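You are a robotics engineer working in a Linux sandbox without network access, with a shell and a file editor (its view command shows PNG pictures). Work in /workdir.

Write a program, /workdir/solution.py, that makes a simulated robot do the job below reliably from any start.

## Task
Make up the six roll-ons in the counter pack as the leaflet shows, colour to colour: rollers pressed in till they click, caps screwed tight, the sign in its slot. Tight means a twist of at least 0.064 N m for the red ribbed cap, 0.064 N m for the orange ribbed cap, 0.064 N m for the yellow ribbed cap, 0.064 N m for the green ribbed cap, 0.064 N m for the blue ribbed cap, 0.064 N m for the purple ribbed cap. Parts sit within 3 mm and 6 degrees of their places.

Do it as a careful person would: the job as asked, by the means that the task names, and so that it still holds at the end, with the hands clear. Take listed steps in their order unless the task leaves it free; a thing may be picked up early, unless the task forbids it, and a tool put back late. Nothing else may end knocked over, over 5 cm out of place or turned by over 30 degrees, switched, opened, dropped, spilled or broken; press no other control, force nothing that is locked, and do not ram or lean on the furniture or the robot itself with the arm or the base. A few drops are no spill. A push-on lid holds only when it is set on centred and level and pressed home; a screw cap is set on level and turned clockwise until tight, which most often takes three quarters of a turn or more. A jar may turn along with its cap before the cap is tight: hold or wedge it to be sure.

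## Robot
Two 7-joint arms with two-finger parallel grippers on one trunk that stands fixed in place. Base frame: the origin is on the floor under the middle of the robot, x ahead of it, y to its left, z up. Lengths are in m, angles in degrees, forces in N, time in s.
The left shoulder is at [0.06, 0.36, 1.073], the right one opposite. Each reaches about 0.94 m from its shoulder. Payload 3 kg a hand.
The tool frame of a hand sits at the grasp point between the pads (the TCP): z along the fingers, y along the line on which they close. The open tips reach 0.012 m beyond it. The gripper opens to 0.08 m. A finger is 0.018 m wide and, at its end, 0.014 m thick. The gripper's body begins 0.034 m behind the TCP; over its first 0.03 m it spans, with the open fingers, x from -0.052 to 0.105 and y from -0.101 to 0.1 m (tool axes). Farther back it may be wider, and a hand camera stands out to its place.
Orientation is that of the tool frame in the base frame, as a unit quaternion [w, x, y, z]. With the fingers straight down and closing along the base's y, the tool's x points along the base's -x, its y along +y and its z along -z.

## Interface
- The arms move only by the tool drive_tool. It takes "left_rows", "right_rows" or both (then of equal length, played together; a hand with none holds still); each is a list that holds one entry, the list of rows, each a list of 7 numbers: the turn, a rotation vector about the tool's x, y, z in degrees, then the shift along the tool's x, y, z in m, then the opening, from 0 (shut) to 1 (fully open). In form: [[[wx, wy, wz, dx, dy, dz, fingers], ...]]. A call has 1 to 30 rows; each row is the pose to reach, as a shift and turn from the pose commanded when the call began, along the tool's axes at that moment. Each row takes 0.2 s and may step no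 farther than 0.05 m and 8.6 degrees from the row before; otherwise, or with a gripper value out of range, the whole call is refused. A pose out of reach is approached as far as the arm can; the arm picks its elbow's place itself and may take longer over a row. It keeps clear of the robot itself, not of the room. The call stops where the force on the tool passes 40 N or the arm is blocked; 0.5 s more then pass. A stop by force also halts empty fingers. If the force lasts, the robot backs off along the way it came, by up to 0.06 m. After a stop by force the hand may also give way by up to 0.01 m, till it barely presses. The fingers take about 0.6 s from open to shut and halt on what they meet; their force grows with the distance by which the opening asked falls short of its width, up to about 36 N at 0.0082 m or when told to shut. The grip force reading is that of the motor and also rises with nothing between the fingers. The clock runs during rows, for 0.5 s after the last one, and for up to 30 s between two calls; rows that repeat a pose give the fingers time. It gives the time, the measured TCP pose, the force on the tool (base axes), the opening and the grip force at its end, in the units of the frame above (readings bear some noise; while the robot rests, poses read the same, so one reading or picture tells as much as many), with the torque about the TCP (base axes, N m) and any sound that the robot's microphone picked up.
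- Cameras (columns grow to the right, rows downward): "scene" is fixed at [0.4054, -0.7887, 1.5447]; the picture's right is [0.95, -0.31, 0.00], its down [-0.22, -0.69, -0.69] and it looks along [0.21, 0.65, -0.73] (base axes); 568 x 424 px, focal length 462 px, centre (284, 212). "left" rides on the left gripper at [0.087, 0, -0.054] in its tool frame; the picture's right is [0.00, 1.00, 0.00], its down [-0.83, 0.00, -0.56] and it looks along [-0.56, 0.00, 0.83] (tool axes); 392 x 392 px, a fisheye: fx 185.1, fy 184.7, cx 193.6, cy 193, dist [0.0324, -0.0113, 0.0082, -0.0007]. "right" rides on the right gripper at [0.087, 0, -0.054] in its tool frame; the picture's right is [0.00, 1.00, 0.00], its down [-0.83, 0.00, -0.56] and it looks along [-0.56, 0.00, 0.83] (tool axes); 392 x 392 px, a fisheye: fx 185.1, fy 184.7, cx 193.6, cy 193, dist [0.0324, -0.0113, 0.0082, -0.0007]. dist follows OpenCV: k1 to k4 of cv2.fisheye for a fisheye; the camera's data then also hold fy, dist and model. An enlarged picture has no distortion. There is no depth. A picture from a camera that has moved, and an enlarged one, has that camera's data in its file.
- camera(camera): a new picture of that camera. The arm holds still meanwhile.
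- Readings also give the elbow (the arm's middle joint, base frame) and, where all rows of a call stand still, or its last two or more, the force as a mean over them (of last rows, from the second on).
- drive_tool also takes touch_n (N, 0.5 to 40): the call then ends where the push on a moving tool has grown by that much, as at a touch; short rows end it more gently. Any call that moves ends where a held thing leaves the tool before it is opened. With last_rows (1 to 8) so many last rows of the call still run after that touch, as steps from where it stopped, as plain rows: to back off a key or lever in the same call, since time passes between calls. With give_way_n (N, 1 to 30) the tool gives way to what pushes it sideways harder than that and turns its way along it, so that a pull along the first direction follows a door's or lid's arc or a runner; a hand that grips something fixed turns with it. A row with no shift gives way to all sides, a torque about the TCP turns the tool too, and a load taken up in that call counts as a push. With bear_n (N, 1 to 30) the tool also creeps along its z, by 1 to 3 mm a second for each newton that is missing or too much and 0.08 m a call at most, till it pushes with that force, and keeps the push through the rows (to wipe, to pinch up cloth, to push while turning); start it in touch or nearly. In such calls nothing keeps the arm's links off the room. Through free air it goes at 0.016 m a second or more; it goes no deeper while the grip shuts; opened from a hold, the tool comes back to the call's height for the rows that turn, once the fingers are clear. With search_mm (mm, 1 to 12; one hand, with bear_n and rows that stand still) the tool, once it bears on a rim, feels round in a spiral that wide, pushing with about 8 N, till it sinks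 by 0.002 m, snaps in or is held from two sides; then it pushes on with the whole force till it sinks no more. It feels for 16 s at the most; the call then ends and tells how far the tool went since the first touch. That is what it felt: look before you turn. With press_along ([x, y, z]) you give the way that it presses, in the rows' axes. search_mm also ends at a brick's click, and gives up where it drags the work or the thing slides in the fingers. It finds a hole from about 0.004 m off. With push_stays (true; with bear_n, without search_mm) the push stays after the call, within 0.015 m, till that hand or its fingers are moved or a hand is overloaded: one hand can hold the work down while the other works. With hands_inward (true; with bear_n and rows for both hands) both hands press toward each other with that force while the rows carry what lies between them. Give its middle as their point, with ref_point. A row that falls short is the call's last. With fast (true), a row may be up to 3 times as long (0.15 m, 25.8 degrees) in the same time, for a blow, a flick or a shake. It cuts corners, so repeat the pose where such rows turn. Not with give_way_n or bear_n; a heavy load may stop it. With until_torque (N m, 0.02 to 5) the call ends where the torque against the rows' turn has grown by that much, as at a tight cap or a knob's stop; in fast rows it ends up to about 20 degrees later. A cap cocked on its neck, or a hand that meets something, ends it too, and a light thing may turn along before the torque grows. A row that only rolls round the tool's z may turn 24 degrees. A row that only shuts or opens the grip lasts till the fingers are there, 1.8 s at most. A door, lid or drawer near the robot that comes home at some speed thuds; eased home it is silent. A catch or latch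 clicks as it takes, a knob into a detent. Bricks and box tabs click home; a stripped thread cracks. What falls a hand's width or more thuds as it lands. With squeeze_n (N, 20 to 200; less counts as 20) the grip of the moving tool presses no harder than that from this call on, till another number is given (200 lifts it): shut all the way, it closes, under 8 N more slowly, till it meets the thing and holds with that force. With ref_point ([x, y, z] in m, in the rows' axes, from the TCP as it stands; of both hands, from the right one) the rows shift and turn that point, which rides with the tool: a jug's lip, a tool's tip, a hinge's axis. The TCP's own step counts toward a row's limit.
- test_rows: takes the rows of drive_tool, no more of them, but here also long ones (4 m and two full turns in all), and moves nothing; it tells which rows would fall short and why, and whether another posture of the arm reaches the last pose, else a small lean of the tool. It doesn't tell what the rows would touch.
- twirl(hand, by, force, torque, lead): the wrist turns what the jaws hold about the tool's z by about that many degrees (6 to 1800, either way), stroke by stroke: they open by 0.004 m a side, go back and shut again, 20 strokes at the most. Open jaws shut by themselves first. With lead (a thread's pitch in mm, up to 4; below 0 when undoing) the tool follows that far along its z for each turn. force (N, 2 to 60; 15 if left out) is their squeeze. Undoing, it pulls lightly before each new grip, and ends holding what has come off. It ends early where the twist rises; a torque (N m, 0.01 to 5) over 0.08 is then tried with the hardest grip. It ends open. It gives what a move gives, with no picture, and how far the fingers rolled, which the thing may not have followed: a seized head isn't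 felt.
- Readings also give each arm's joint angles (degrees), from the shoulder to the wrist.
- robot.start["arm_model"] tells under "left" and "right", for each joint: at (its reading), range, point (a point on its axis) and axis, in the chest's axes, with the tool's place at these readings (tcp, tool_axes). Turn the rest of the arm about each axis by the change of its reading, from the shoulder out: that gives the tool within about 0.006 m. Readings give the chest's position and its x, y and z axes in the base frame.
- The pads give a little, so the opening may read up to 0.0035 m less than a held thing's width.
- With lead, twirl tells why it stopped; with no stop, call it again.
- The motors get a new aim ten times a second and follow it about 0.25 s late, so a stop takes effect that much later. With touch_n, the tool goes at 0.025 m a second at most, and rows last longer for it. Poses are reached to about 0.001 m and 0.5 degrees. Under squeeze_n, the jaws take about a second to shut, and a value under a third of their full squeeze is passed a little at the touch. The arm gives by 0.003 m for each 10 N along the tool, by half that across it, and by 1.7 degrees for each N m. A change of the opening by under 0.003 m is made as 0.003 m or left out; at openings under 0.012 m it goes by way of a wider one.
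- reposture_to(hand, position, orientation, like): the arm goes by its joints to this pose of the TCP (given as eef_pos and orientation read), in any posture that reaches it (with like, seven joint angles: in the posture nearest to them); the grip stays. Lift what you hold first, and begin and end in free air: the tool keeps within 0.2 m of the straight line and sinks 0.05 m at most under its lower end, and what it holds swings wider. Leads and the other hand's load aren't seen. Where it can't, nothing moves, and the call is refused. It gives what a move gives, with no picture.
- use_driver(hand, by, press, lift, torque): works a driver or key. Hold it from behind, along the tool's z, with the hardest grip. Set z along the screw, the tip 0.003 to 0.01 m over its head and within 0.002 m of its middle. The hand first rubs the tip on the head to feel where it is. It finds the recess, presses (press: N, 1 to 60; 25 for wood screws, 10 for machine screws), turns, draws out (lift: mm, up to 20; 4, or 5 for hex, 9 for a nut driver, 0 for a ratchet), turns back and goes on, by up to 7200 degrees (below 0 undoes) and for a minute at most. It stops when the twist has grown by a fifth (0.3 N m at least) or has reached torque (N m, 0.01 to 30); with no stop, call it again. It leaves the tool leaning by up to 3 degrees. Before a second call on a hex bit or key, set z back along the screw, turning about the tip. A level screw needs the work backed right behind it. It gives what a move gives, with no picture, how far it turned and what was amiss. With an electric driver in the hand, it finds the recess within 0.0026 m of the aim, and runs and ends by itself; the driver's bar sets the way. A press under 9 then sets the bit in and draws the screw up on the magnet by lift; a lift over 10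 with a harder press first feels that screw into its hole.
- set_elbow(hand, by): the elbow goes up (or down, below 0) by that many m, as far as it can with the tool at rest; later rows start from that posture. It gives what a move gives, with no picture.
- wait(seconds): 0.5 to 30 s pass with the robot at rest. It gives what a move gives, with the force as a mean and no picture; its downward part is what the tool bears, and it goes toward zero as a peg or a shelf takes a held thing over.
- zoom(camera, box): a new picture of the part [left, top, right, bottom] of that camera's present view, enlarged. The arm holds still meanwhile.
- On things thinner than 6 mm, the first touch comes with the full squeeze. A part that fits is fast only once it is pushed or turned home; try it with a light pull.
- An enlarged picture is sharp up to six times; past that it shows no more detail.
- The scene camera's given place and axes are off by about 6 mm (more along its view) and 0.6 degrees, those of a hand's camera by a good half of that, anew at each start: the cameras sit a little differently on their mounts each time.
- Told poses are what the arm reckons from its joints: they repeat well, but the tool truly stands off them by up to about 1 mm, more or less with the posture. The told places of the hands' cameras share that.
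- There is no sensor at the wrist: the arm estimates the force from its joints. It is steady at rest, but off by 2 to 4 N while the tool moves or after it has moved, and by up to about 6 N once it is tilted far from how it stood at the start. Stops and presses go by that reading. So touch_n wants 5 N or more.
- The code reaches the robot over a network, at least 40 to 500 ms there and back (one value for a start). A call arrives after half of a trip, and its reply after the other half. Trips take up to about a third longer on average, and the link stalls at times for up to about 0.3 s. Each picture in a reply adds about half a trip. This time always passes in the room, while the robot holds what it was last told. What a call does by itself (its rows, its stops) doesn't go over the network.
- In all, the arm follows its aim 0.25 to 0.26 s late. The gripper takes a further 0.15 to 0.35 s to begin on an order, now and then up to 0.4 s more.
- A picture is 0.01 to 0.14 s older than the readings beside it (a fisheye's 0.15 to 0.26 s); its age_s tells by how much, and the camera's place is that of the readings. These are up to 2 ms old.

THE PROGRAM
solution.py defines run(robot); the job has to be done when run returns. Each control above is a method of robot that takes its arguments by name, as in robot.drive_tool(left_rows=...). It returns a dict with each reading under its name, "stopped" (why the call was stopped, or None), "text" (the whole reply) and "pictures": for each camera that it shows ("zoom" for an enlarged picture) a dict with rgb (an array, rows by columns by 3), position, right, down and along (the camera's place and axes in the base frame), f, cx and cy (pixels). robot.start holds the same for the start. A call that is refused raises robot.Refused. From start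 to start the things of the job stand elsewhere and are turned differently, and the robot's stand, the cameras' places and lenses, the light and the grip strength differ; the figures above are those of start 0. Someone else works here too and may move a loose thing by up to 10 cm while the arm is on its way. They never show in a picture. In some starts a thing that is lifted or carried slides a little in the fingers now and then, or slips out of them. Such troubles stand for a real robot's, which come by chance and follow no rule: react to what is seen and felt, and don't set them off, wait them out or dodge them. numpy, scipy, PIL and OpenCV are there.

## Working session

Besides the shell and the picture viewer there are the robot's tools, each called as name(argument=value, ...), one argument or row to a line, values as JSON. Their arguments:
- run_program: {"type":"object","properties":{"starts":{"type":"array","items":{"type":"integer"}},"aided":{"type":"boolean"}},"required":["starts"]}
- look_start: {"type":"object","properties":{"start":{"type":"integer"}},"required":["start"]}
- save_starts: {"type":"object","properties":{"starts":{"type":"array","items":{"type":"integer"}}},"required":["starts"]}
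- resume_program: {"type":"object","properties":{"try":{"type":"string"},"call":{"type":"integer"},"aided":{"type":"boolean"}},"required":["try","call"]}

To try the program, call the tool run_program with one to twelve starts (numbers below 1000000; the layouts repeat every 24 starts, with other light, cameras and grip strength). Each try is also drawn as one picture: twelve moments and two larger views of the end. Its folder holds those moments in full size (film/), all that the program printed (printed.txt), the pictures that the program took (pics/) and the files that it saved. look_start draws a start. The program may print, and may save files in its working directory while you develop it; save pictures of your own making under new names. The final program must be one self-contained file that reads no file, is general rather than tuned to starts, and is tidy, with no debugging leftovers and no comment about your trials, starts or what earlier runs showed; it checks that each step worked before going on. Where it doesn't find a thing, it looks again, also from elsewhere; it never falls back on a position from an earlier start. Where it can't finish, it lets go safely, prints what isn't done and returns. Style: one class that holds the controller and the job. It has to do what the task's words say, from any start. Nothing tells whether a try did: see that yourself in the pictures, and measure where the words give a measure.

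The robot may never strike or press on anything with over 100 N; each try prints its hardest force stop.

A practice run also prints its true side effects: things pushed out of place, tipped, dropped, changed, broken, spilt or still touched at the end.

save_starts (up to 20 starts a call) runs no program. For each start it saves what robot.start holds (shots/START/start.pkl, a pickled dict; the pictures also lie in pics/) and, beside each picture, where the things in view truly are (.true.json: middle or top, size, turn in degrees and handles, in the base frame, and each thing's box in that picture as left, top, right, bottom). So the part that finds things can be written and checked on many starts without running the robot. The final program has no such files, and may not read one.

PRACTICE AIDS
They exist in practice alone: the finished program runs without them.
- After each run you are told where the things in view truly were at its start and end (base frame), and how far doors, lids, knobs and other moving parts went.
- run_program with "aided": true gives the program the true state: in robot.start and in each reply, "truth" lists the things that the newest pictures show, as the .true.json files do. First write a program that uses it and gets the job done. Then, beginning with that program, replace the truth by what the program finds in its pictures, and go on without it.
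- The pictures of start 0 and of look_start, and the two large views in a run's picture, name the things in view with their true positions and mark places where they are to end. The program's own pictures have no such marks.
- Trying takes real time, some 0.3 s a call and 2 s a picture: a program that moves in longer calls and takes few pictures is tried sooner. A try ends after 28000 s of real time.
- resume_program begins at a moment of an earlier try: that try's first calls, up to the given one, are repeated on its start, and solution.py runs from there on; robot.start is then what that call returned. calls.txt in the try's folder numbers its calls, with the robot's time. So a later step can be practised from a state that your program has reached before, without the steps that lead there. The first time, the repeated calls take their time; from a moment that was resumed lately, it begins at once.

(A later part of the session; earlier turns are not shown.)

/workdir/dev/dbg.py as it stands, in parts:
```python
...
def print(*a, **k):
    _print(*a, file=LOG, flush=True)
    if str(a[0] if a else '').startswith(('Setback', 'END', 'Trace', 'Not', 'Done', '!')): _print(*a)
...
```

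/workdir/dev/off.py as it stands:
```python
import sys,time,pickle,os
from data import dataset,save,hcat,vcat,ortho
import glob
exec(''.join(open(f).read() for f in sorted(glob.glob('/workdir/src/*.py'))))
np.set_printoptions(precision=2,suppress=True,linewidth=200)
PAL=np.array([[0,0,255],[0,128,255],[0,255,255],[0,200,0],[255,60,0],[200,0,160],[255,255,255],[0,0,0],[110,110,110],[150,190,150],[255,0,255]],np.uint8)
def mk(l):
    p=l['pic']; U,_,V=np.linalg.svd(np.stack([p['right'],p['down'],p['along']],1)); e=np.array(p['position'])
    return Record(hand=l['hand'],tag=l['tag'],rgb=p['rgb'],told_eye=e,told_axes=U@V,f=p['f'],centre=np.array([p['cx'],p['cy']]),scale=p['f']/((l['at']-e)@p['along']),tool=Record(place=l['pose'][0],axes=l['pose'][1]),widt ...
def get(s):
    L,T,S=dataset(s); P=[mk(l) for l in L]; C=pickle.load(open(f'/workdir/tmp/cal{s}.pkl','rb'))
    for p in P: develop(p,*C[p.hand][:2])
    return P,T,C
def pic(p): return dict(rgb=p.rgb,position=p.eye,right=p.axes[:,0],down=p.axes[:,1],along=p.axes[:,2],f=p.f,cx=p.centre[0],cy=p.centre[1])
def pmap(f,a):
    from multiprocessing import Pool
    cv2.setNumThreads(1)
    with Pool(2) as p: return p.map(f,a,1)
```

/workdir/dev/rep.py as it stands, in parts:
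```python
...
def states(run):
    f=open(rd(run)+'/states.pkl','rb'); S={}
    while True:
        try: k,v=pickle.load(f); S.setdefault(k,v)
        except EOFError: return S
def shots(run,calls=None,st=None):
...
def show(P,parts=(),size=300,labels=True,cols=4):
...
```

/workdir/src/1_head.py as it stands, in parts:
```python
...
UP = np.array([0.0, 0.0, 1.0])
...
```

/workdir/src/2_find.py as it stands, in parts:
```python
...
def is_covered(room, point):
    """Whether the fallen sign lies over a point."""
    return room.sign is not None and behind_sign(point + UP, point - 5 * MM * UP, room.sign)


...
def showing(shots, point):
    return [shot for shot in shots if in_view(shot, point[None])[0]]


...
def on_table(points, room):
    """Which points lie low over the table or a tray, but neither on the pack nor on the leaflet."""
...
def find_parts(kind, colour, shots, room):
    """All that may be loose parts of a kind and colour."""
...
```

run_program(
  starts=[0,3,5,7,9,11,15,17,19,23],
  aided=true,
)

```text
start 0: the program ran to its end; ended at 1681 s after 830 calls; force stops 0; side effects: none; picture: runs/063_start0/film.png
truly, at the start (base frame, m): counter pack middle [0.683, -0.066, 0.755], turned 71.0 degrees; red slim bottle middle [0.76, 0.17, 0.756], turned 178.0 degrees; orange slim bottle middle [0.611, 0.29, 0.778], turned -165.0 degrees; yellow slim bottle middle [0.762, 0.333, 0.778], turned 135.0 degrees; green slim bottle middle [0.607, 0.369, 0.778], turned 92.0 degrees; blue slim bottle middle [0.546, 0.139, 0.772], turned 137.0 degrees; purple slim bottle middle [0.721, 0.117, 0.757], turned -21.0 degrees; black sign middle [0.813, 0.26, 0.805], turned -89.0 degrees; roller plug middle [0.594, -0.32, 0.753],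 turned 84.0 degrees; red ribbed cap middle [0.579, -0.462, 0.756], turned -164.0 degrees; roller plug middle [0.826, -0.223, 0.747], turned 122.0 degrees; orange ribbed cap middle [0.731, -0.475, 0.757], turned -111.0 degrees; roller plug middle [0.545, -0.249, 0.747], turned 64.0 degrees; yellow ribbed cap middle [0.659, -0.223, 0.75], turned 170.0 degrees; roller plug middle [0.676, -0.274, 0.753], turned -108.0 degrees; green ribbed cap middle [0.811, -0.516, 0.75], turned 95.0 degrees
truly, at the end (base frame, m): counter pack middle [0.657, -0.04, 0.755], turned 70.0 degrees; red slim bottle middle [0.623, -0.094, 0.778], turned -101.0 degrees; orange slim bottle middle [0.644, -0.036, 0.778], turned 43.0 degrees; yellow slim bottle middle [0.665, 0.023, 0.778], turned -15.0 degrees; green slim bottle middle [0.67, -0.111, 0.778], turned -59.0 degrees; blue slim bottle middle [0.691, -0.053, 0.778], turned 116.0 degrees; purple slim bottle middle [0.712, 0.006, 0.778], turned -119.0 degrees; black sign middle [0.611, -0.023, 0.807], turned -109.0 degrees; roller plug middle [0.594, -0.32, 0.753], turned 84.0 degrees; red ribbed cap middle [0.579, -0.462, 0.756], turned -164.0 degrees; roller plug middle [0.826, -0.223, 0.747], turned 122.0 degrees; orange ribbed cap middle [0.731, -0.475, 0.757], turned -111.0 degrees; roller plug middle [0.545, -0.249, 0.747], turned 64.0 degrees; yellow ribbed cap middle [0.659, -0.223, 0.75], turned 170.0 degrees; roller plug middle [0.676, -0.274, 0.753], turned -108.0 degrees; green ribbed cap middle [0.811, -0.516, 0.75], turned 95.0 degrees
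! DROP 0.25 487
! -> ok in 174 s 
! DROP 0.93 578
! -> ok in 172 s 
! DROP 0.68 669
! -> ok in 266 s slotted
END 830 calls t 1678.3 cpu 294 done 6 fast 6 sign True

start 3: the program ran to its end; ended at 2005 s after 1029 calls; force stops 0; side effects: none; picture: runs/063_start3/film.png
truly, at the start (base frame, m): counter pack middle [0.729, 0.082, 0.755], turned -102.0 degrees; red slim bottle middle [0.804, 0.493, 0.778], turned -17.0 degrees; orange slim bottle middle [0.834, 0.337, 0.778], turned 11.0 degrees; green slim bottle middle [0.833, 0.553, 0.756], turned -84.0 degrees; blue slim bottle middle [0.717, 0.249, 0.772], turned 171.0 degrees; purple slim bottle middle [0.766, 0.3, 0.782], turned 27.0 degrees; black sign middle [0.841, 0.436, 0.805], turned -84.0 degrees; roller plug middle [0.602, -0.258, 0.747], turned -52.0 degrees; red ribbed cap middle [0.927, -0.361, 0.75], turned -5.0 degrees; roller plug middle [0.753, -0.114, 0.753], turned -138.0 degrees; orange ribbed cap middle [0.79, -0.206, 0.757], turned -102.0 degrees; roller plug middle [0.665, -0.315, 0.753], turned 12.0 degrees; yellow ribbed cap middle [0.719, -0.065, 0.75], turned 34.0 degrees; roller plug middle [0.819, -0.124, 0.753], turned -79.0 degrees; green ribbed cap middle [0.651, -0.135, 0.757], turned -151.0 degrees; roller plug middle [0.913, -0.226, 0.747], turned -75.0 degrees
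truly, at the end (base frame, m): counter pack middle [0.652, 0.058, 0.755], turned -102.0 degrees; red slim bottle middle [0.679, 0.116, 0.778], turned 138.0 degrees; orange slim bottle middle [0.665, 0.055, 0.778], turned 164.0 degrees; yellow slim bottle middle [0.652, -0.006, 0.778], turned 36.0 degrees; green slim bottle middle [0.629, 0.126, 0.778], turned -79.0 degrees; blue slim bottle middle [0.617, 0.065, 0.778], turned 20.0 degrees; purple slim bottle middle [0.604, 0.004, 0.778], turned -160.0 degrees; black sign middle [0.701, 0.054, 0.816], turned -102.0 degrees; roller plug middle [0.602, -0.258, 0.747], turned -52.0 degrees; red ribbed cap middle [0.927, -0.361, 0.75], turned -5.0 degrees; orange ribbed cap middle [0.79, -0.206, 0.757], turned -102.0 degrees; roller plug middle [0.665, -0.315, 0.753], turned 12.0 degrees; yellow ribbed cap middle [0.719, -0.065, 0.75], turned 34.0 degrees; roller plug middle [0.819, -0.124, 0.753], turned -79.0 degrees; green ribbed cap middle [0.651, -0.135, 0.757], turned -151.0 degrees; roller plug middle [0.913, -0.226, 0.747], turned -75.0 degrees
! DROP 0.8 587
! -> ok in 364 s 
! DROP 1.2 769
! surveyed none; true (array([701.,  54., 816.]), 7, -102.0)
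Setback 832 the sign was not found
! surveyed none; true (array([701.,  54., 816.]), 7, -102.0)
Setback 895 the sign was not found
! surveyed none; true (array([701.,  54., 816.]), 7, -102.0)
Setback 958 the sign was not found
! -> FAILED in 271 s 
! surveyed none; true (array([701.,  54., 816.]), 7, -102.0)
END 1029 calls t 2003.1 cpu 586 done 6 fast 6 sign False

start 5: the program ran to its end; ended at 2041 s after 1031 calls; force stops 0; side effects: none; picture: runs/063_start5/film.png
truly, at the start (base frame, m): counter pack middle [0.648, 0.12, 0.755], turned 166.0 degrees; red slim bottle middle [0.649, 0.31, 0.75], turned -14.0 degrees; orange slim bottle middle [0.728, 0.286, 0.772], turned -41.0 degrees; yellow slim bottle middle [0.607, 0.417, 0.756], turned -17.0 degrees; green slim bottle middle [0.891, 0.393, 0.75], turned -105.0 degrees; blue slim bottle middle [0.651, 0.542, 0.778], turned 43.0 degrees; purple slim bottle middle [0.641, 0.462, 0.778], turned 46.0 degrees; black sign middle [0.82, 0.445, 0.805], turned -104.0 degrees; roller plug middle [0.725, -0.064, 0.753], turned -62.0 degrees; red ribbed cap middle [0.861, -0.267, 0.751], turned -24.0 degrees; roller plug middle [0.644, -0.03, 0.747], turned 141.0 degrees; orange ribbed cap middle [0.595, -0.082, 0.756], turned -9.0 degrees; yellow ribbed cap middle [0.754, -0.215, 0.757], turned -116.0 degrees; roller plug middle [0.902, -0.194, 0.747], turned 17.0 degrees; green ribbed cap middle [0.816, -0.15, 0.757], turned 107.0 degrees; roller plug middle [0.568, -0.027, 0.747], turned -53.0 degrees
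truly, at the end (base frame, m): counter pack middle [0.628, 0.057, 0.755], turned 164.0 degrees; red slim bottle middle [0.684, 0.027, 0.778], turned -101.0 degrees; orange slim bottle middle [0.623, 0.043, 0.778], turned 167.0 degrees; yellow slim bottle middle [0.564, 0.059, 0.778], turned 85.0 degrees; green slim bottle middle [0.697, 0.075, 0.778], turned 101.0 degrees; blue slim bottle middle [0.637, 0.091, 0.778], turned -108.0 degrees; purple slim bottle middle [0.577, 0.108, 0.778], turned -106.0 degrees; black sign middle [0.616, 0.009, 0.817], turned -15.0 degrees; roller plug middle [0.725, -0.064, 0.753], turned -62.0 degrees; red ribbed cap middle [0.861, -0.267, 0.751], turned -24.0 degrees; roller plug middle [0.644, -0.03, 0.747], turned 141.0 degrees; orange ribbed cap middle [0.595, -0.082, 0.756], turned -9.0 degrees; roller plug middle [0.763, -0.06, 0.753], turned -176.0 degrees; yellow ribbed cap middle [0.754, -0.215, 0.757], turned -116.0 degrees; roller plug middle [0.902, -0.194, 0.747], turned 17.0 degrees; green ribbed cap middle [0.816, -0.15, 0.757], turned 107.0 degrees
! DROP 0.7 576
! -> ok in 415 s 
! DROP 1.2 770
! surveyed none; true (array([616.,   9., 817.]), 8, -15.0)
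Setback 833 the sign was not found
! surveyed none; true (array([616.,   9., 817.]), 8, -15.0)
Setback 897 the sign was not found
! surveyed none; true (array([616.,   9., 817.]), 8, -15.0)
Setback 959 the sign was not found
! -> FAILED in 282 s 
! surveyed none; true (array([616.,   9., 817.]), 8, -15.0)
END 1031 calls t 2039.4 cpu 529 done 6 fast 6 sign False

start 7: the program ran to its end; ended at 1590 s after 884 calls; force stops 0; side effects: none; picture: runs/063_start7/film.png
truly, at the start (base frame, m): counter pack middle [0.731, 0.075, 0.755], turned -16.0 degrees; red slim bottle middle [0.874, 0.338, 0.75], turned -85.0 degrees; orange slim bottle middle [0.863, 0.441, 0.772], turned 31.0 degrees; yellow slim bottle middle [0.738, 0.256, 0.772], turned 34.0 degrees; green slim bottle middle [0.597, 0.32, 0.756], turned -77.0 degrees; blue slim bottle middle [0.73, 0.346, 0.778], turned 6.0 degrees; purple slim bottle middle [0.587, 0.397, 0.778], turned -87.0 degrees; black sign middle [0.779, 0.439, 0.805], turned -87.0 degrees; roller plug middle [0.685, -0.374, 0.747], turned -36.0 degrees; red ribbed cap middle [0.714, -0.317, 0.756], turned 46.0 degrees; roller plug middle [0.732, -0.166, 0.753], turned 166.0 degrees; orange ribbed cap middle [0.581, -0.222, 0.757], turned -2.0 degrees; roller plug middle [0.749, -0.316, 0.753], turned 156.0 degrees; yellow ribbed cap middle [0.594, -0.115, 0.756], turned 26.0 degrees; roller plug middle [0.606, -0.21, 0.753], turned 178.0 degrees; green ribbed cap middle [0.641, -0.334, 0.757], turned -174.0 degrees
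truly, at the end (base frame, m): counter pack middle [0.658, 0.038, 0.755], turned -16.0 degrees; red slim bottle middle [0.602, 0.069, 0.778], turned 99.0 degrees; orange slim bottle middle [0.662, 0.052, 0.778], turned 137.0 degrees; yellow slim bottle middle [0.722, 0.034, 0.778], turned -116.0 degrees; green slim bottle middle [0.589, 0.021, 0.778], turned 147.0 degrees; blue slim bottle middle [0.648, 0.003, 0.778], turned -27.0 degrees; purple slim bottle middle [0.708, -0.014, 0.778], turned 123.0 degrees; black sign middle [0.672, 0.083, 0.807], turned 164.0 degrees; roller plug middle [0.685, -0.374, 0.747], turned -36.0 degrees; red ribbed cap middle [0.714, -0.317, 0.756], turned 46.0 degrees; roller plug middle [0.732, -0.166, 0.753], turned 166.0 degrees; orange ribbed cap middle [0.581, -0.222, 0.757], turned -2.0 degrees; roller plug middle [0.749, -0.316, 0.753], turned 156.0 degrees; yellow ribbed cap middle [0.594, -0.115, 0.756], turned 26.0 degrees; roller plug middle [0.606, -0.21, 0.753], turned 178.0 degrees; green ribbed cap middle [0.641, -0.334, 0.757], turned -174.0 degrees
! DROP 0.42 491
! -> ok in 217 s 
! DROP 0.3 602
! -> ok in 153 s 
! DROP 1.2 695
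! surveyed none; true (array([672.,  83., 807.]), 2, 164.0)
Setback 758 the sign was not found
! surveyed none; true (array([672.,  83., 807.]), 2, 164.0)
Setback 821 the sign was not found
! surveyed none; true (array([672.,  83., 807.]), 2, 164.0)
Setback 884 the sign was not found
! -> FAILED in 256 s 
END 884 calls t 1588.7 cpu 347 done 6 fast 6 sign False

start 9: the program ran to its end; ended at 1871 s after 967 calls; force stops 0; side effects: none; picture: runs/063_start9/film.png
truly, at the start (base frame, m): counter pack middle [0.791, 0.166, 0.755], turned -11.0 degrees; red slim bottle middle [0.716, 0.543, 0.778], turned -151.0 degrees; orange slim bottle middle [0.63, 0.445, 0.778], turned 167.0 degrees; yellow slim bottle middle [0.887, 0.287, 0.772], turned 26.0 degrees; green slim bottle middle [0.596, 0.365, 0.772], turned -33.0 degrees; blue slim bottle middle [0.665, 0.548, 0.756], turned 90.0 degrees; purple slim bottle middle [0.654, 0.342, 0.778], turned -97.0 degrees; black sign middle [0.851, 0.435, 0.805], turned -90.0 degrees; roller plug middle [0.774, -0.262, 0.753], turned 83.0 degrees; red ribbed cap middle [0.595, -0.155, 0.75], turned 123.0 degrees; roller plug middle [0.614, -0.033, 0.747], turned -13.0 degrees; orange ribbed cap middle [0.803, -0.009, 0.751], turned 56.0 degrees; roller plug middle [0.635, -0.148, 0.753], turned -15.0 degrees; yellow ribbed cap middle [0.684, -0.065, 0.757], turned -66.0 degrees; roller plug middle [0.861, -0.025, 0.747], turned 157.0 degrees; green ribbed cap middle [0.783, -0.1, 0.757], turned -63.0 degrees
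truly, at the end (base frame, m): counter pack middle [0.68, 0.062, 0.755], turned -12.0 degrees; red slim bottle middle [0.623, 0.088, 0.778], turned 59.0 degrees; orange slim bottle middle [0.683, 0.076, 0.778], turned 18.0 degrees; yellow slim bottle middle [0.744, 0.062, 0.778], turned 87.0 degrees; green slim bottle middle [0.612, 0.039, 0.778], turned 179.0 degrees; blue slim bottle middle [0.673, 0.026, 0.778], turned -146.0 degrees; purple slim bottle middle [0.733, 0.014, 0.778], turned -68.0 degrees; black sign middle [0.691, 0.11, 0.807], turned 168.0 degrees; roller plug middle [0.774, -0.262, 0.753], turned 83.0 degrees; red ribbed cap middle [0.595, -0.155, 0.75], turned 123.0 degrees; roller plug middle [0.614, -0.033, 0.747], turned -13.0 degrees; orange ribbed cap middle [0.803, -0.009, 0.751], turned 56.0 degrees; roller plug middle [0.635, -0.148, 0.753], turned -15.0 degrees; yellow ribbed cap middle [0.684, -0.065, 0.757], turned -66.0 degrees; roller plug middle [0.861, -0.025, 0.747], turned 157.0 degrees; green ribbed cap middle [0.783, -0.1, 0.757], turned -63.0 degrees
! DROP 0.45 544
! -> ok in 194 s 
! DROP 0.78 644
! -> ok in 166 s 
! DROP 0.01 735
! -> ok in 256 s slotted
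END 967 calls t 1868.8 cpu 347 done 6 fast 6 sign True

start 11: the program ran to its end; ended at 1882 s after 826 calls; force stops 0; side effects: none; picture: runs/063_start11/film.png
truly, at the start (base frame, m): counter pack middle [0.689, 0.195, 0.755], turned -174.0 degrees; red slim bottle middle [0.784, 0.6, 0.778], turned -129.0 degrees; orange slim bottle middle [0.862, 0.399, 0.772], turned -170.0 degrees; yellow slim bottle middle [0.862, 0.452, 0.772], turned 23.0 degrees; green slim bottle middle [0.604, 0.553, 0.756], turned -174.0 degrees; blue slim bottle middle [0.758, 0.515, 0.778], turned -173.0 degrees; purple slim bottle middle [0.578, 0.346, 0.782], turned 99.0 degrees; black sign middle [0.79, 0.485, 0.805], turned -87.0 degrees; roller plug middle [0.609, -0.124, 0.753], turned -98.0 degrees; red ribbed cap middle [0.7, -0.284, 0.75], turned -131.0 degrees; roller plug middle [0.68, 0.019, 0.747], turned 123.0 degrees; orange ribbed cap middle [0.744, -0.021, 0.757], turned -105.0 degrees; roller plug middle [0.696, -0.021, 0.753], turned -1.0 degrees; yellow ribbed cap middle [0.873, -0.02, 0.75], turned -171.0 degrees; roller plug middle [0.754, 0.017, 0.747], turned 79.0 degrees; green ribbed cap middle [0.741, -0.073, 0.757], turned -43.0 degrees
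truly, at the end (base frame, m): counter pack middle [0.625, 0.103, 0.755], turned -174.0 degrees; red slim bottle middle [0.689, 0.096, 0.778], turned 155.0 degrees; orange slim bottle middle [0.627, 0.089, 0.778], turned -168.0 degrees; yellow slim bottle middle [0.565, 0.082, 0.778], turned -107.0 degrees; green slim bottle middle [0.683, 0.145, 0.778], turned 141.0 degrees; blue slim bottle middle [0.621, 0.139, 0.778], turned 41.0 degrees; purple slim bottle middle [0.559, 0.132, 0.778], turned 125.0 degrees; black sign middle [0.785, 0.156, 0.741], turned -72.0 degrees; roller plug middle [0.609, -0.124, 0.753], turned -98.0 degrees; red ribbed cap middle [0.7, -0.284, 0.75], turned -131.0 degrees; roller plug middle [0.68, 0.019, 0.747], turned 123.0 degrees; orange ribbed cap middle [0.744, -0.021, 0.757], turned -105.0 degrees; roller plug middle [0.696, -0.021, 0.753], turned -1.0 degrees; yellow ribbed cap middle [0.873, -0.02, 0.75], turned -171.0 degrees; roller plug middle [0.754, 0.017, 0.747], turned 79.0 degrees; green ribbed cap middle [0.741, -0.073, 0.757], turned -43.0 degrees
! DROP 0.74 550
Setback 617 there is no way to get under the sign
Setback 687 there is no way to get under the sign
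Setback 756 there is no way to get under the sign
! -> FAILED in 427 s 
END 826 calls t 1878.1 cpu 432 done 6 fast 6 sign False

start 15: the program ran to its end; ended at 1479 s after 813 calls; force stops 0; side effects: none; picture: runs/063_start15/film.png
truly, at the start (base frame, m): counter pack middle [0.783, 0.156, 0.755], turned -174.0 degrees; red slim bottle middle [0.614, 0.497, 0.778], turned 46.0 degrees; orange slim bottle middle [0.629, 0.418, 0.778], turned -111.0 degrees; yellow slim bottle middle [0.743, 0.519, 0.778], turned -127.0 degrees; green slim bottle middle [0.805, 0.426, 0.778], turned 173.0 degrees; blue slim bottle middle [0.779, 0.272, 0.757], turned -15.0 degrees; purple slim bottle middle [0.701, 0.58, 0.772], turned -150.0 degrees; black sign middle [0.839, 0.422, 0.805], turned -84.0 degrees; roller plug middle [0.735, -0.077, 0.753], turned -29.0 degrees; red ribbed cap middle [0.652, -0.14, 0.757], turned 154.0 degrees; roller plug middle [0.792, -0.14, 0.753], turned 83.0 degrees; orange ribbed cap middle [0.815, -0.219, 0.757], turned 97.0 degrees; roller plug middle [0.652, -0.29, 0.753], turned 20.0 degrees; yellow ribbed cap middle [0.857, -0.163, 0.757], turned -174.0 degrees; roller plug middle [0.603, -0.244, 0.747], turned -71.0 degrees; green ribbed cap middle [0.92, -0.224, 0.751], turned -15.0 degrees
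truly, at the end (base frame, m): counter pack middle [0.695, 0.061, 0.755], turned -174.0 degrees; red slim bottle middle [0.759, 0.054, 0.778], turned -136.0 degrees; orange slim bottle middle [0.697, 0.047, 0.778], turned 108.0 degrees; yellow slim bottle middle [0.635, 0.04, 0.778], turned -167.0 degrees; green slim bottle middle [0.753, 0.103, 0.778], turned -131.0 degrees; blue slim bottle middle [0.691, 0.097, 0.778], turned 79.0 degrees; purple slim bottle middle [0.629, 0.09, 0.778], turned 61.0 degrees; black sign middle [0.7, 0.011, 0.807], turned -174.0 degrees; roller plug middle [0.735, -0.077, 0.753], turned -29.0 degrees; red ribbed cap middle [0.652, -0.14, 0.757], turned 154.0 degrees; roller plug middle [0.792, -0.14, 0.753], turned 83.0 degrees; orange ribbed cap middle [0.815, -0.219, 0.757], turned 97.0 degrees; roller plug middle [0.652, -0.29, 0.753], turned 20.0 degrees; yellow ribbed cap middle [0.857, -0.163, 0.757], turned -174.0 degrees; roller plug middle [0.603, -0.244, 0.747], turned -71.0 degrees; green ribbed cap middle [0.92, -0.224, 0.751], turned -15.0 degrees
! DROP 0.66 484
! -> ok in 160 s 
! DROP 1.2 577
! -> ok in 134 s 
! DROP 0.95 659
! -> ok in 218 s slotted
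END 813 calls t 1478.1 cpu 276 done 6 fast 6 sign True

start 17: the program ran to its end; ended at 1699 s after 922 calls; force stops 0; side effects: none; picture: runs/063_start17/film.png
truly, at the start (base frame, m): counter pack middle [0.781, 0.227, 0.755], turned -176.0 degrees; red slim bottle middle [0.746, 0.56, 0.778], turned -83.0 degrees; orange slim bottle middle [0.573, 0.356, 0.782], turned -67.0 degrees; yellow slim bottle middle [0.682, 0.63, 0.772], turned 172.0 degrees; green slim bottle middle [0.766, 0.374, 0.778], turned 10.0 degrees; blue slim bottle middle [0.588, 0.464, 0.778], turned -174.0 degrees; purple slim bottle middle [0.75, 0.519, 0.778], turned 175.0 degrees; black sign middle [0.801, 0.485, 0.805], turned -90.0 degrees; roller plug middle [0.656, -0.089, 0.753], turned 74.0 degrees; red ribbed cap middle [0.712, 0.006, 0.756], turned 167.0 degrees; roller plug middle [0.694, -0.243, 0.747], turned -4.0 degrees; orange ribbed cap middle [0.6, -0.223, 0.756], turned -91.0 degrees; roller plug middle [0.587, -0.07, 0.753], turned -14.0 degrees; yellow ribbed cap middle [0.857, -0.208, 0.75], turned -60.0 degrees; roller plug middle [0.606, -0.133, 0.753], turned -4.0 degrees; green ribbed cap middle [0.659, 0.001, 0.757], turned 136.0 degrees
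truly, at the end (base frame, m): counter pack middle [0.627, 0.116, 0.755], turned -175.0 degrees; red slim bottle middle [0.746, 0.56, 0.778], turned -83.0 degrees; orange slim bottle middle [0.627, 0.102, 0.778], turned -58.0 degrees; yellow slim bottle middle [0.567, 0.097, 0.778], turned 132.0 degrees; green slim bottle middle [0.685, 0.157, 0.778], turned -45.0 degrees; blue slim bottle middle [0.624, 0.152, 0.778], turned 146.0 degrees; purple slim bottle middle [0.562, 0.148, 0.778], turned 45.0 degrees; black sign middle [0.625, 0.067, 0.816], turned -175.0 degrees; roller plug middle [0.656, -0.089, 0.753], turned 74.0 degrees; red ribbed cap middle [0.712, 0.006, 0.756], turned 167.0 degrees; roller plug middle [0.694, -0.243, 0.747], turned -4.0 degrees; orange ribbed cap middle [0.6, -0.223, 0.756], turned -91.0 degrees; roller plug middle [0.587, -0.07, 0.753], turned -14.0 degrees; yellow ribbed cap middle [0.857, -0.208, 0.75], turned -60.0 degrees; roller plug middle [0.606, -0.133, 0.753], turned -4.0 degrees; green ribbed cap middle [0.659, 0.001, 0.757], turned 136.0 degrees
Setback 416 there is no bottle at the red hole
Setback 487 there is no bottle at the red hole
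Setback 560 there is no bottle at the red hole
Setback 631 there is no bottle at the red hole
! DROP 1.2 651
! -> ok in 141 s 
! DROP 0.7 733
! surveyed none; true (array([625.,  67., 816.]), 7, -175.0)
Setback 796 the sign was not found
! surveyed none; true (array([625.,  67., 816.]), 7, -175.0)
Setback 859 the sign was not found
! surveyed none; true (array([625.,  67., 816.]), 7, -175.0)
Setback 922 the sign was not found
! -> FAILED in 284 s 
END 922 calls t 1697.0 cpu 421 done 5 fast 5 sign False

start 19: the program ran to its end; ended at 1722 s after 930 calls; force stops 0; side effects: none; picture: runs/063_start19/film.png
truly, at the start (base frame, m): counter pack middle [0.754, 0.124, 0.755], turned -58.0 degrees; red slim bottle middle [0.613, 0.296, 0.782], turned -81.0 degrees; orange slim bottle middle [0.592, 0.578, 0.75], turned -170.0 degrees; yellow slim bottle middle [0.646, 0.383, 0.778], turned -118.0 degrees; green slim bottle middle [0.658, 0.591, 0.75], turned 10.0 degrees; blue slim bottle middle [0.627, 0.472, 0.778], turned 40.0 degrees; purple slim bottle middle [0.639, 0.428, 0.778], turned -38.0 degrees; black sign middle [0.827, 0.444, 0.805], turned -80.0 degrees; roller plug middle [0.725, 0.012, 0.747], turned 87.0 degrees; red ribbed cap middle [0.816, 0.029, 0.751], turned 68.0 degrees; roller plug middle [0.739, -0.325, 0.747], turned 73.0 degrees; orange ribbed cap middle [0.593, -0.208, 0.757], turned -107.0 degrees; roller plug middle [0.545, -0.228, 0.747], turned -143.0 degrees; yellow ribbed cap middle [0.804, -0.278, 0.757], turned 169.0 degrees; roller plug middle [0.555, -0.011, 0.747], turned 23.0 degrees; green ribbed cap middle [0.719, -0.269, 0.757], turned -174.0 degrees
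truly, at the end (base frame, m): counter pack middle [0.66, 0.12, 0.755], turned -58.0 degrees; red slim bottle middle [0.64, 0.18, 0.778], turned -69.0 degrees; orange slim bottle middle [0.672, 0.127, 0.778], turned 160.0 degrees; yellow slim bottle middle [0.704, 0.074, 0.778], turned -88.0 degrees; green slim bottle middle [0.596, 0.154, 0.778], turned 138.0 degrees; blue slim bottle middle [0.629, 0.1, 0.778], turned -171.0 degrees; purple slim bottle middle [0.662, 0.048, 0.778], turned 128.0 degrees; black sign middle [0.785, 0.243, 0.741], turned -56.0 degrees; roller plug middle [0.725, 0.012, 0.747], turned 87.0 degrees; red ribbed cap middle [0.816, 0.029, 0.751], turned 68.0 degrees; roller plug middle [0.739, -0.325, 0.747], turned 73.0 degrees; orange ribbed cap middle [0.593, -0.208, 0.757], turned -107.0 degrees; roller plug middle [0.545, -0.228, 0.747], turned -143.0 degrees; yellow ribbed cap middle [0.804, -0.278, 0.757], turned 169.0 degrees; roller plug middle [0.555, -0.011, 0.747], turned 23.0 degrees; green ribbed cap middle [0.719, -0.269, 0.757], turned -174.0 degrees
! DROP 0.7 485
! -> ok in 152 s 
! DROP 0.74 576
Setback 721 there is no way to get under the sign
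Setback 791 there is no way to get under the sign
Setback 860 there is no way to get under the sign
! -> FAILED in 490 s 
END 930 calls t 1720.8 cpu 425 done 6 fast 6 sign False

start 23: the program ran to its end; ended at 1634 s after 857 calls; force stops 0; side effects: none; picture: runs/063_start23/film.png
truly, at the start (base frame, m): counter pack middle [0.73, 0.037, 0.755], turned -2.0 degrees; red slim bottle middle [0.768, 0.367, 0.778], turned 143.0 degrees; orange slim bottle middle [0.884, 0.402, 0.75], turned -90.0 degrees; yellow slim bottle middle [0.776, 0.238, 0.772], turned 54.0 degrees; green slim bottle middle [0.769, 0.433, 0.778], turned 145.0 degrees; blue slim bottle middle [0.684, 0.445, 0.778], turned 111.0 degrees; purple slim bottle middle [0.593, 0.269, 0.778], turned 116.0 degrees; black sign middle [0.801, 0.385, 0.805], turned -90.0 degrees; roller plug middle [0.74, -0.08, 0.747], turned 1.0 degrees; red ribbed cap middle [0.794, -0.211, 0.757], turned -100.0 degrees; roller plug middle [0.798, -0.07, 0.747], turned -123.0 degrees; orange ribbed cap middle [0.542, -0.141, 0.75], turned -97.0 degrees; roller plug middle [0.609, -0.223, 0.753], turned -9.0 degrees; yellow ribbed cap middle [0.57, -0.066, 0.75], turned 44.0 degrees; roller plug middle [0.582, -0.286, 0.753], turned -62.0 degrees; green ribbed cap middle [0.829, -0.252, 0.757], turned 3.0 degrees
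truly, at the end (base frame, m): counter pack middle [0.661, 0.025, 0.755], turned -1.0 degrees; red slim bottle middle [0.6, 0.039, 0.778], turned -176.0 degrees; orange slim bottle middle [0.661, 0.039, 0.778], turned 143.0 degrees; yellow slim bottle middle [0.724, 0.037, 0.778], turned -102.0 degrees; green slim bottle middle [0.598, -0.011, 0.778], turned -174.0 degrees; blue slim bottle middle [0.66, -0.012, 0.778], turned 22.0 degrees; purple slim bottle middle [0.722, -0.013, 0.778], turned -33.0 degrees; black sign middle [0.662, 0.072, 0.807], turned -1.0 degrees; red ribbed cap middle [0.794, -0.211, 0.757], turned -100.0 degrees; orange ribbed cap middle [0.542, -0.141, 0.75], turned -97.0 degrees; roller plug middle [0.609, -0.223, 0.753], turned -9.0 degrees; yellow ribbed cap middle [0.57, -0.066, 0.75], turned 44.0 degrees; roller plug middle [0.582, -0.286, 0.753], turned -62.0 degrees; green ribbed cap middle [0.829, -0.252, 0.757], turned 3.0 degrees; roller plug middle [0.586, -0.152, 0.753], turned -48.0 degrees; blue ribbed cap middle [0.766, -0.272, 0.757], turned -180.0 degrees
! DROP 0.03 467
! -> ok in 479 s 
! DROP 0.84 697
! -> ok in 235 s slotted
END 857 calls t 1633.2 cpu 368 done 6 fast 6 sign True
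```

```bash
cd /workdir; grep -E 'survey|Setback|advance|slide_tray|wipe |secure' runs/063_start17/log.txt | cut -c1-190 | head -50
```

```text
[4 t8 c0 q-15,-14] survey
  survey pack err [ 0.3 -1.1] -0.2 sign True b1:85 b4:82 b2:74 b5:72 b0:67 c1:80 b3:59 c2:71 p:61 p:47 c4:47 p:45 p:44 c5:43 c0:43 c3:35 p:34 mount [ 0.  -4.1 -6.   0.2  0.3  0.4] [ 0.5  8.9
[97 t148 c42 q-15,15] wipe  [-53.3 -40.    0. ]
[110 t209 c43 q3,15] wipe  [-55. -40.   0.]
[122 t236 c44 q9,15] wipe  [-30. -20.   0.]
[133 t259 c46 q8,15] wipe  [-30. -20.   0.]
[144 t282 c47 q7,15] survey
  survey pack err [-0.5 -0.6] -0.1 sign True b1:84 b4:82 b2:74 b5:70 c1:85 b3:61 c2:79 c3:74 c4:67 c5:64 c0:63 p:60 p:54 p:47 p:46 p:41 p:40 mount [-0.  -4.3 -6.   0.1  0.3  0.2] [ 1.5  0.7 
*[240 t448 c91 q-39,-1] advance bottle
*[267 t548 c93 q-21,-1] secure bottle 1
*[276 t565 c93 q-22,-1] advance bottle
*[304 t625 c95 q12,-1] secure bottle 4
*[313 t641 c95 q13,-1] advance bottle
*[336 t692 c97 q12,-1] secure bottle 2
*[345 t708 c97 q13,-1] advance bottle
*[368 t760 c100 q36,-1] secure bottle 5
*[377 t776 c100 q31,-1] advance bottle
*[400 t824 c102 q13,-1] secure bottle 3
*[409 t841 c102 q13,-1] advance bottle
*[409 t841 c102 q13,-1] secure bottle 0
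Setback 416 there is no bottle at the red hole
[420 t864 c102 q-2,-1] survey
  survey pack err [-0.7 -1.3] 0.4 sign True c1:85 c2:78 c3:74 c4:67 c5:67 c0:65 p:57 p:52 p:49 p:47 p:42 p:42 mount [-0.  -4.3 -6.   0.1  0.3  0.2] [ 1.5  0.7 -4.3 -0.4  0.  -0.3]
*[479 t928 c132 q20,24] advance bottle
*[479 t928 c132 q20,24] secure bottle 0
Setback 487 there is no bottle at the red hole
[491 t987 c133 q20,21] survey
  survey pack err [-0.7 -1.1] 0.3 sign True c1:84 c2:77 c3:75 c4:67 c5:66 c0:64 p:59 p:52 p:48 p:46 p:42 p:41 mount [-0.  -4.3 -6.   0.1  0.3  0.2] [ 1.5  0.7 -4.3 -0.4  0.  -0.3]
*[551 t1054 c157 q-1,53] advance bottle
*[551 t1054 c157 q-1,53] secure bottle 0
Setback 560 there is no bottle at the red hole
[564 t1110 c158 q-2,-1] survey
  survey pack err [-0.8 -1.3] 0.3 sign True c1:84 c3:76 c2:75 c4:67 c5:67 c0:66 p:60 p:53 p:49 p:46 p:43 p:40 mount [-0.  -4.3 -6.   0.1  0.3  0.2] [ 1.5  0.7 -4.3 -0.4  0.  -0.3]
*[623 t1174 c188 q20,24] advance bottle
*[623 t1174 c188 q20,24] secure bottle 0
Setback 631 there is no bottle at the red hole
[655 t1276 c189 q-1,20] survey
  survey pack err [-0.5 -1.3] 0.3 sign True b0:74 c1:84 c2:77 c3:72 c4:65 c0:64 c5:64 p:56 p:49 p:49 p:45 p:44 p:42 mount [-0.  -4.3 -6.   0.1  0.3  0.2] [ 1.5  0.7 -4.3 -0.4  0.  -0.3]
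  surveyed [637.8  67.4 816.2] lean 7 top to 1 err [-0.8 -0.4 -0.2] 7
[737 t1422 c251 q-1,-1] survey
  survey pack err [ 0.1 -1.2] 0.5 sign False b0:74 c1:85 c2:75 c5:67 c4:64 p:59 c0:56 c3:53 p:52 p:42 p:36 p:34 mount [-0.  -4.3 -6.   0.1  0.3  0.2] [ 1.5  0.7 -4.3 -0.4  0.  -0.3]
! surveyed none; true (array([625.,  67., 816.]), 7, -175.0)
Setback 796 the sign was not found
[799 t1525 c312 q21,21] survey
  survey pack err [ 0.  -1.1] 0.5 sign False b0:75 c1:85 c2:77 c5:66 c4:64 p:60 c3:56 c0:56 p:54 p:40 p:37 p:37 mount [-0.  -4.3 -6.   0.1  0.3  0.2] [ 1.5  0.7 -4.3 -0.4  0.  -0.3]
! surveyed none; true (array([625.,  67., 816.]), 7, -175.0)
Setback 859 the sign was not found
[863 t1632 c367 q-1,-1] survey
  survey pack err [ 0.1 -1.2] 0.4 sign False b0:75 c1:86 c2:72 c5:66 c4:63 p:62 c3:57 c0:56 p:53 p:42 p:37 p:36 mount [-0.  -4.3 -6.   0.1  0.3  0.2] [ 1.5  0.7 -4.3 -0.4  0.  -0.3]
! surveyed none; true (array([625.,  67., 816.]), 7, -175.0)
```

```bash
cd /workdir/dev && export OMP_NUM_THREADS=1 OPENBLAS_NUM_THREADS=1; sed -n '/^def fit_part/,/^def find_loose/p' ../src/2_find.py; cat > fs2.py <<'EOF'
from rep import *
run='063_start17'; S=states(run); print(sorted(S))
st=S[479]; room=st['room']; P=shots(run, range(420,480), st)
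print(len(P), room.sign.place*1e3, np.degrees(np.arccos(room.sign.axes[2,2])), room.trays['left'].place, room.sides)
c=np.array([.746,.56,.778]); print('covered', is_covered(room,c))
F=find_parts('bottle',0,P,room)
for f in F: print(f.centre*1e3, f.quality, is_covered(room,f.centre))
b=Record(kind='bottle',colour=0,centre=c,axis=UP)
show([p for p in showing(P,c)][:8],[b],cols=4,size=330)
EOF
python3 fs2.py; grep -n 'png' sheet.py
```

```text
def fit_part(part, shots, sign=None, free=None, tolerances=(3, 1.2, 0.5)):
    """Fits a round part to its silhouettes and rates the fit from 0 to 1.

    The rows of free are the shifts and turns that it may make; left out, it may make any.
    """
    label, shape = label_of(part), SHAPES[part.kind]
    part, free = altered(part, quality=0), np.eye(6) if free is None else free
    for tolerance in tolerances:
        views = [(shot, outline(part, shot.eye)) for shot in shots]
        views = [(shot, points[in_view(shot, points, sign)] - part.centre) for shot, points in views]
        views = [view for view in views if len(view[1]) > 5]
        if not views:
            return part

        def motion(x):
            return (x @ free)[:3], Rotation.from_rotvec((x @ free)[3:] / shape.half).as_matrix()

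        def gaps(x):
            shift, tilt = motion(x)
            found = [edge_gap(shot, label, part.centre + shift + points @ tilt.T) for shot, points in views]
            return np.concatenate(found + [0.02 * x, [(x @ free)[3:] @ part.axis]])

        x = settle(gaps, np.zeros(len(free)), tolerance * MM)
        misfit = gaps(x)[:-len(free) - 1]
        part.centre, part.axis = part.centre + motion(x)[0], motion(x)[1] @ part.axis
    part.quality = np.mean(1 / (1 + (misfit / MM) ** 2)) * coverage(shots, label, core(part), sign) ** 0.5
    return part


def flipped(part):
    return altered(part, axis=-part.axis)


def at_rest(part, room):
    """The part lying or standing, whichever is nearer, on the table or tray beneath it."""
    upright, shape = abs(part.axis[2]) > 0.8, SHAPES[part.kind]
    axis = unit(part.axis * (UP if upright else 1 - UP))
    height = floor_under(room, part.centre) + (shape.half if upright else shape.radius)
    return altered(part, centre=np.r_[part.centre[:2], height], axis=axis)


def closed_end(cap, shots):
    """Positive if the cap's axis points to its closed end: the open one is darker than its rim."""
    vote, steps = 0, np.linspace(-10, 10, 41)
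    for shot in shots:
        way = np.sign((shot.eye - cap.centre) @ cap.axis)
        end = cap.centre + way * SHAPES["cap"].half * cap.axis
        facing = way * unit(shot.eye - end) @ cap.axis
        line = end + steps[:, None] * MM * unit(np.cross(shot.eye - end, cap.axis))
        if facing > 0.3 and np.isin(lookup(shot, shot.labels, line, UNSEEN), (cap.colour, BLACK)).mean() > 0.8:
            light = lookup(shot, shot.rgb.max(2), line, 0)
            rim = min(light[steps < -7].max(), light[steps > 7].max()) + 1.0
            vote += way * facing * np.clip(np.median(light[abs(steps) < 4]) / rim - 0.82, -0.2, 0.2)
    return vote


def fit_contrast(part, shots, sign):
    """Slides and turns a pale part on its floor till its outline lies on edges, and rates these from 0 to 1."""
    part, slopes = altered(part), 0.6 * MM * np.eye(3)[:, None]
    for blur in (MM, 0.4 * MM):
        views = []
        for shot in shots:
            points = outline(part, shot.eye)
            points = points[in_view(shot, points, sign)]
            rays, outward = unit(points - shot.eye), (part_distance(part, points + slopes)
                                                      - part_distance(part, points - slopes)).T
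            outward = unit(outward - (outward * rays).sum(1, keepdims=True) * rays + 1e-12)
            tones = np.log(shot.rgb.astype(np.float32) + 10)
            tones = cv2.GaussianBlur(tones, (0, 0), max(0.6 * blur * shot.scale, 0.7))
            views += [(shot, tones, points - part.centre + [[[-blur]], [[blur]]] * outward)] * (len(points) > 5)

        def moved(x, points):
            return part.centre + [x[0], x[1], 0] + points @ turn("z", x[2] * 6 / MM).T

        def dullness(x):
            """The less light and tint change across the outline, the higher."""
            steps = np.vstack([np.zeros((1, 3))] + [np.subtract(*cv2.remap(
                tones, project(shot, moved(x, pairs))[0].astype(np.float32) - 0.5, None, cv2.INTER_LINEAR))
                for shot, tones, pairs in views])
            light = steps.mean(1)
            tint = np.linalg.norm(steps - light[:, None], axis=1)
            return -np.tanh(np.hypot(np.maximum(light, -light / 2), 4 * tint) / 0.3).mean()

        found = minimize(dullness, np.zeros(3), method="Nelder-Mead",
                         options={"initial_simplex": np.eye(4, 3, -1) * blur, "xatol": 0.05 * MM, "fatol": 1e-3})
        part.axis, part.centre = moved(found.x, part.axis) - moved(found.x, np.zeros(3)), moved(found.x, np.zeros(3))
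        part.contrast = -found.fun
    return part


def refine_plug(plug, shots, room):
    """The plug's pose from edges, which its shaded side and its shiny ball also show."""
    starts = [plug] + [at_rest(altered(plug, axis=axis), room) for axis in circle(12)]
    return max((fit_contrast(start, shots, room.sign) for start in starts), key=lambda fit: fit.contrast)


def showing(shots, point):
    return [shot for shot in shots if in_view(shot, point[None])[0]]


def find_near(kind, colour, point, shots, room):
    """The best pose of a loose part near a point, from a wide choice of attitudes."""
    part, shape, shots = Record(kind=kind, colour=colour), SHAPES[kind], showing(shots, point)
    axes = np.vstack([UP] + [unit(circle(count) + rise * UP) for count, rise in ((6, 1.7), (12, 0.45), (16, 0))])
    cores = np.array([shape.core[::2] @ frame_about(axis).T for axis in axes])
    for step in shape.half / np.array([2, 3, 6]):
        shifts = step * lattice(*[(-1, 0, 1)] * 3)
        points = point + shifts[:, None, None] + cores
        scores = coverage(shots, label_of(part), points, room.sign) + np.zeros(points.shape[:2])
        scores -= 50 * np.maximum(TABLE + MM - points[..., 2].min(-1), 0)
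        shift, likeliest = np.unravel_index(scores.argmax(), scores.shape)
        point = point + shifts[shift]
    part.centre, part.axis, part.quality = point, axes[likeliest], 0
    if scores.max() < 0.45:
        return part
    starts = [part] if kind == "cap" else [part, flipped(part)]
    loose = best([fit_part(start, shots, room.sign) for start in starts])
    others = {"bottle": [-loose.axis], "plug": [-loose.axis, *circle(4)], "cap": [UP, *circle(8)[:4]]}[kind]
    starts = [altered(loose, axis=axis) for axis in [loose.axis, *others] if axis[2] > -0.8]
    resting = best([fit_part(at_rest(start, room), shots, room.sign, np.eye(6)[[0, 1, 5]]) for start in starts])
    part = resting if resting.quality > (0.65 if kind == "plug" else 0.85) * loose.quality else loose
    part.vote = closed_end(part, shots) if kind == "cap" else 1
    return part if part.vote >= 0 else flipped(part)


def best(fits):
    return max(fits, key=lambda fit: fit.quality)


def on_table(points, room):
    """Which points lie low over the table or a tray, but neither on the pack nor on the leaflet."""
    leaflet, pack, (x, y, z) = local(room.leaflet, points), local(room.pack, points), points.T
    on_cloth = (x > room.front) & (x < 1.05) & (y > room.sides[0] + 0.01) & (y < room.sides[1] - 0.01)
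    return ((on_cloth | (floor_under(room, points) > TABLE)) & (z < 0.785)
            & ((leaflet[:, 0] < 0) | (abs(leaflet[:, 1]) > LEAFLET_HALF + 0.005))
            & (abs(pack[:, :2]) > PACK_HALF[:2]).any(1))


def find_parts(kind, colour, shots, room):
    """All that may be loose parts of a kind and colour."""
    label = label_of(Record(kind=kind, colour=colour))
    seeds = []
    for shot in shots:
        _, _, stats, middles = cv2.connectedComponentsWithStats((shot.labels == label).astype(np.uint8))
        area = stats[1:, cv2.CC_STAT_AREA] / (shot.scale * MM) ** 2
        middles = middles[1:][(area > 50) & (area < (700 if kind == "plug" else 3000))] + 0.5
        seeds += [on_level(shot, middles, height) for height in (0.749, 0.757, 0.766, 0.778)]
    seeds = np.vstack(seeds)
    seeds = seeds[on_table(seeds, room)]
    scores = coverage(shots, label, seeds[:, None] + circle(5) * SHAPES[kind].radius / 2, room.sign)
    parts = []
    for _ in range(16 if kind == "plug" else 5):
        if not len(seeds) or scores.max() < 0.45:
            break
        seed = seeds[scores.argmax()]
        part = find_near(kind, colour, seed, shots, room)
        scores[np.linalg.norm(seeds - seed, axis=1) < 0.012] = 0
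        if part.quality > 0.3 and on_table(part.centre[None], room)[0]:
            scores[part_distance(part, seeds) < 3 * MM] = 0
            parts.append(part)
    return parts


def find_loose(shots, room, wanted):
[0, 240, 254, 267, 276, 294, 304, 313, 326, 336, 345, 358, 368, 377, 390, 400, 409, 416, 479, 487, 551, 560, 623, 631, 651, 714, 733, 796, 859, 922]
48 [801.07 486.12 805.5 ] 2.660343847524595 [0.7  0.49 0.  ] [-0.46  0.78]
covered False
2:def sheet(fs,out='/workdir/tmp/a.png',cols=4,size=392):
15:    fs=[f for f in sorted(glob.glob(d+'/pics/*.png')) if not os.path.basename(f).startswith('000')]
```

View /workdir/tmp/a.png

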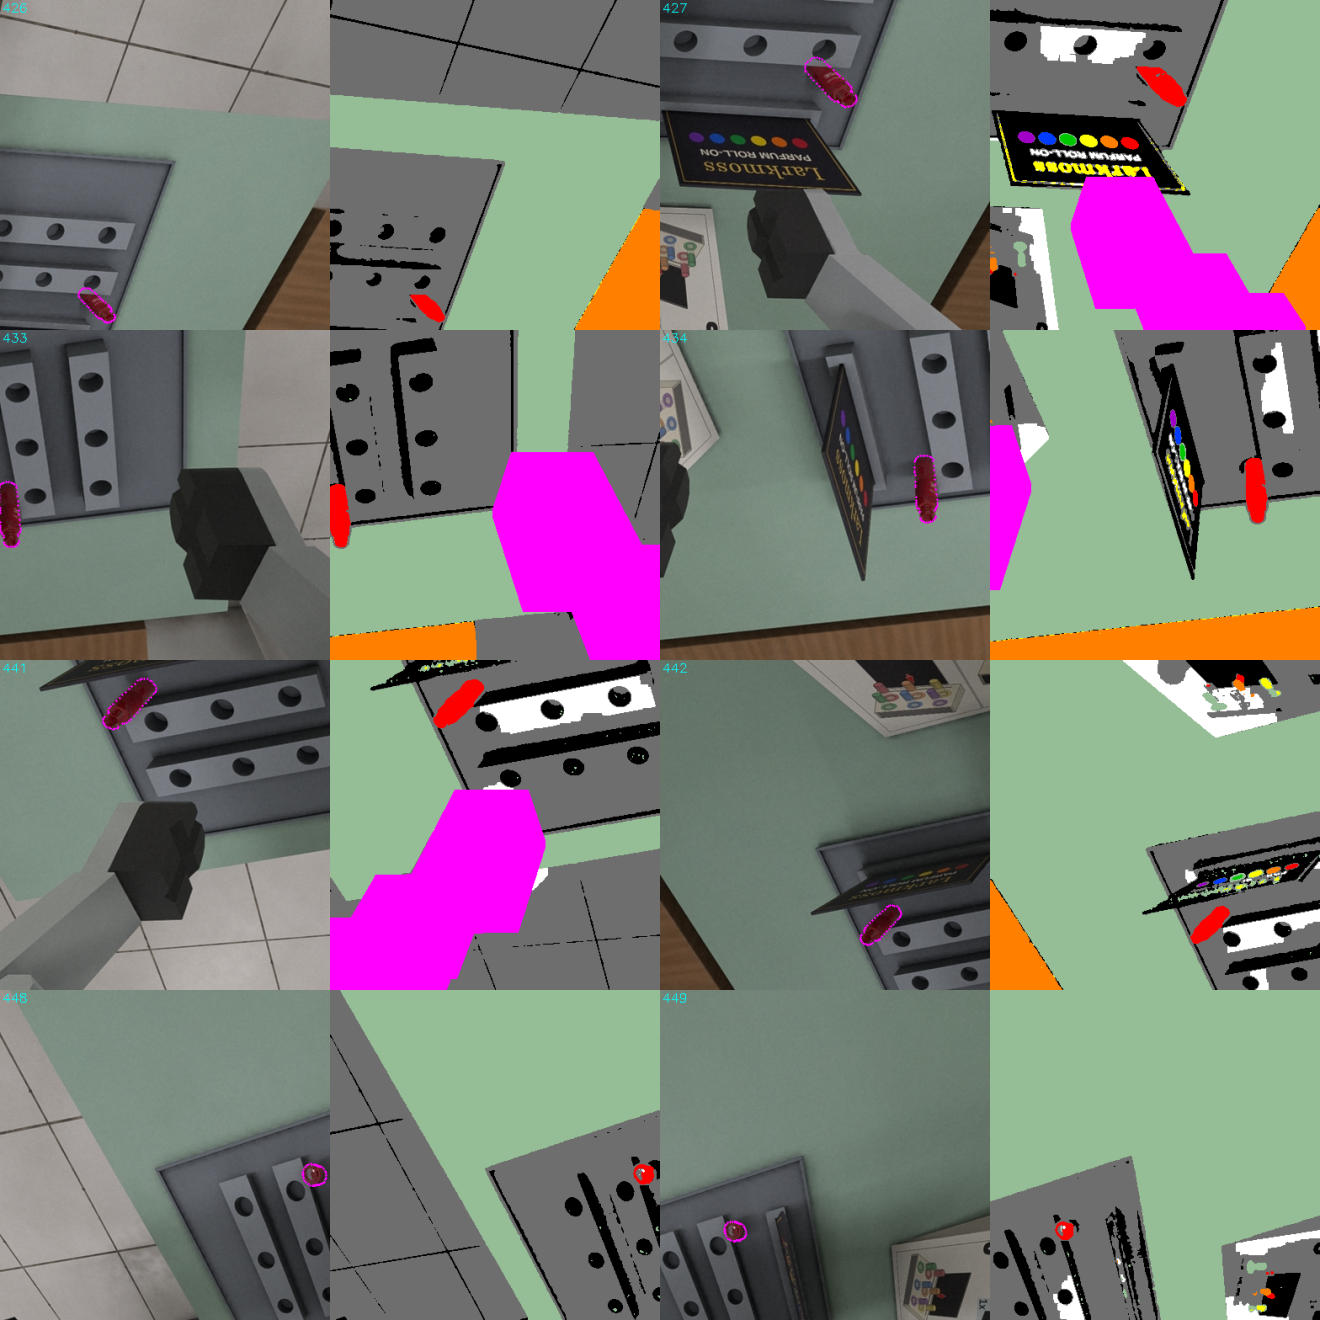

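```bash
cd /workdir/dev && export OMP_NUM_THREADS=1 OPENBLAS_NUM_THREADS=1; cat > fs2.py <<'EOF'
from rep import *
run='063_start17'; S=states(run)
st=S[479]; room=st['room']; P=shots(run, range(420,480), st)
_fn=find_near
def find_near(kind, colour, point, shots, room):
    p=_fn(kind,colour,point,shots,room); print('seed',point*1e3,'->',p.centre*1e3,p.axis,p.quality, on_table(p.centre[None],room)); return p
_fp=fit_part
def fit_part(part,*a,**k):
    r=_fp(part,*a,**k); print('    fit',part.centre*1e3,part.axis,'->',r.centre*1e3,r.axis,round(r.quality,2)); return r
F=find_parts('bottle',0,P,room)
EOF
python3 fs2.py
```

```text
(no output)
```

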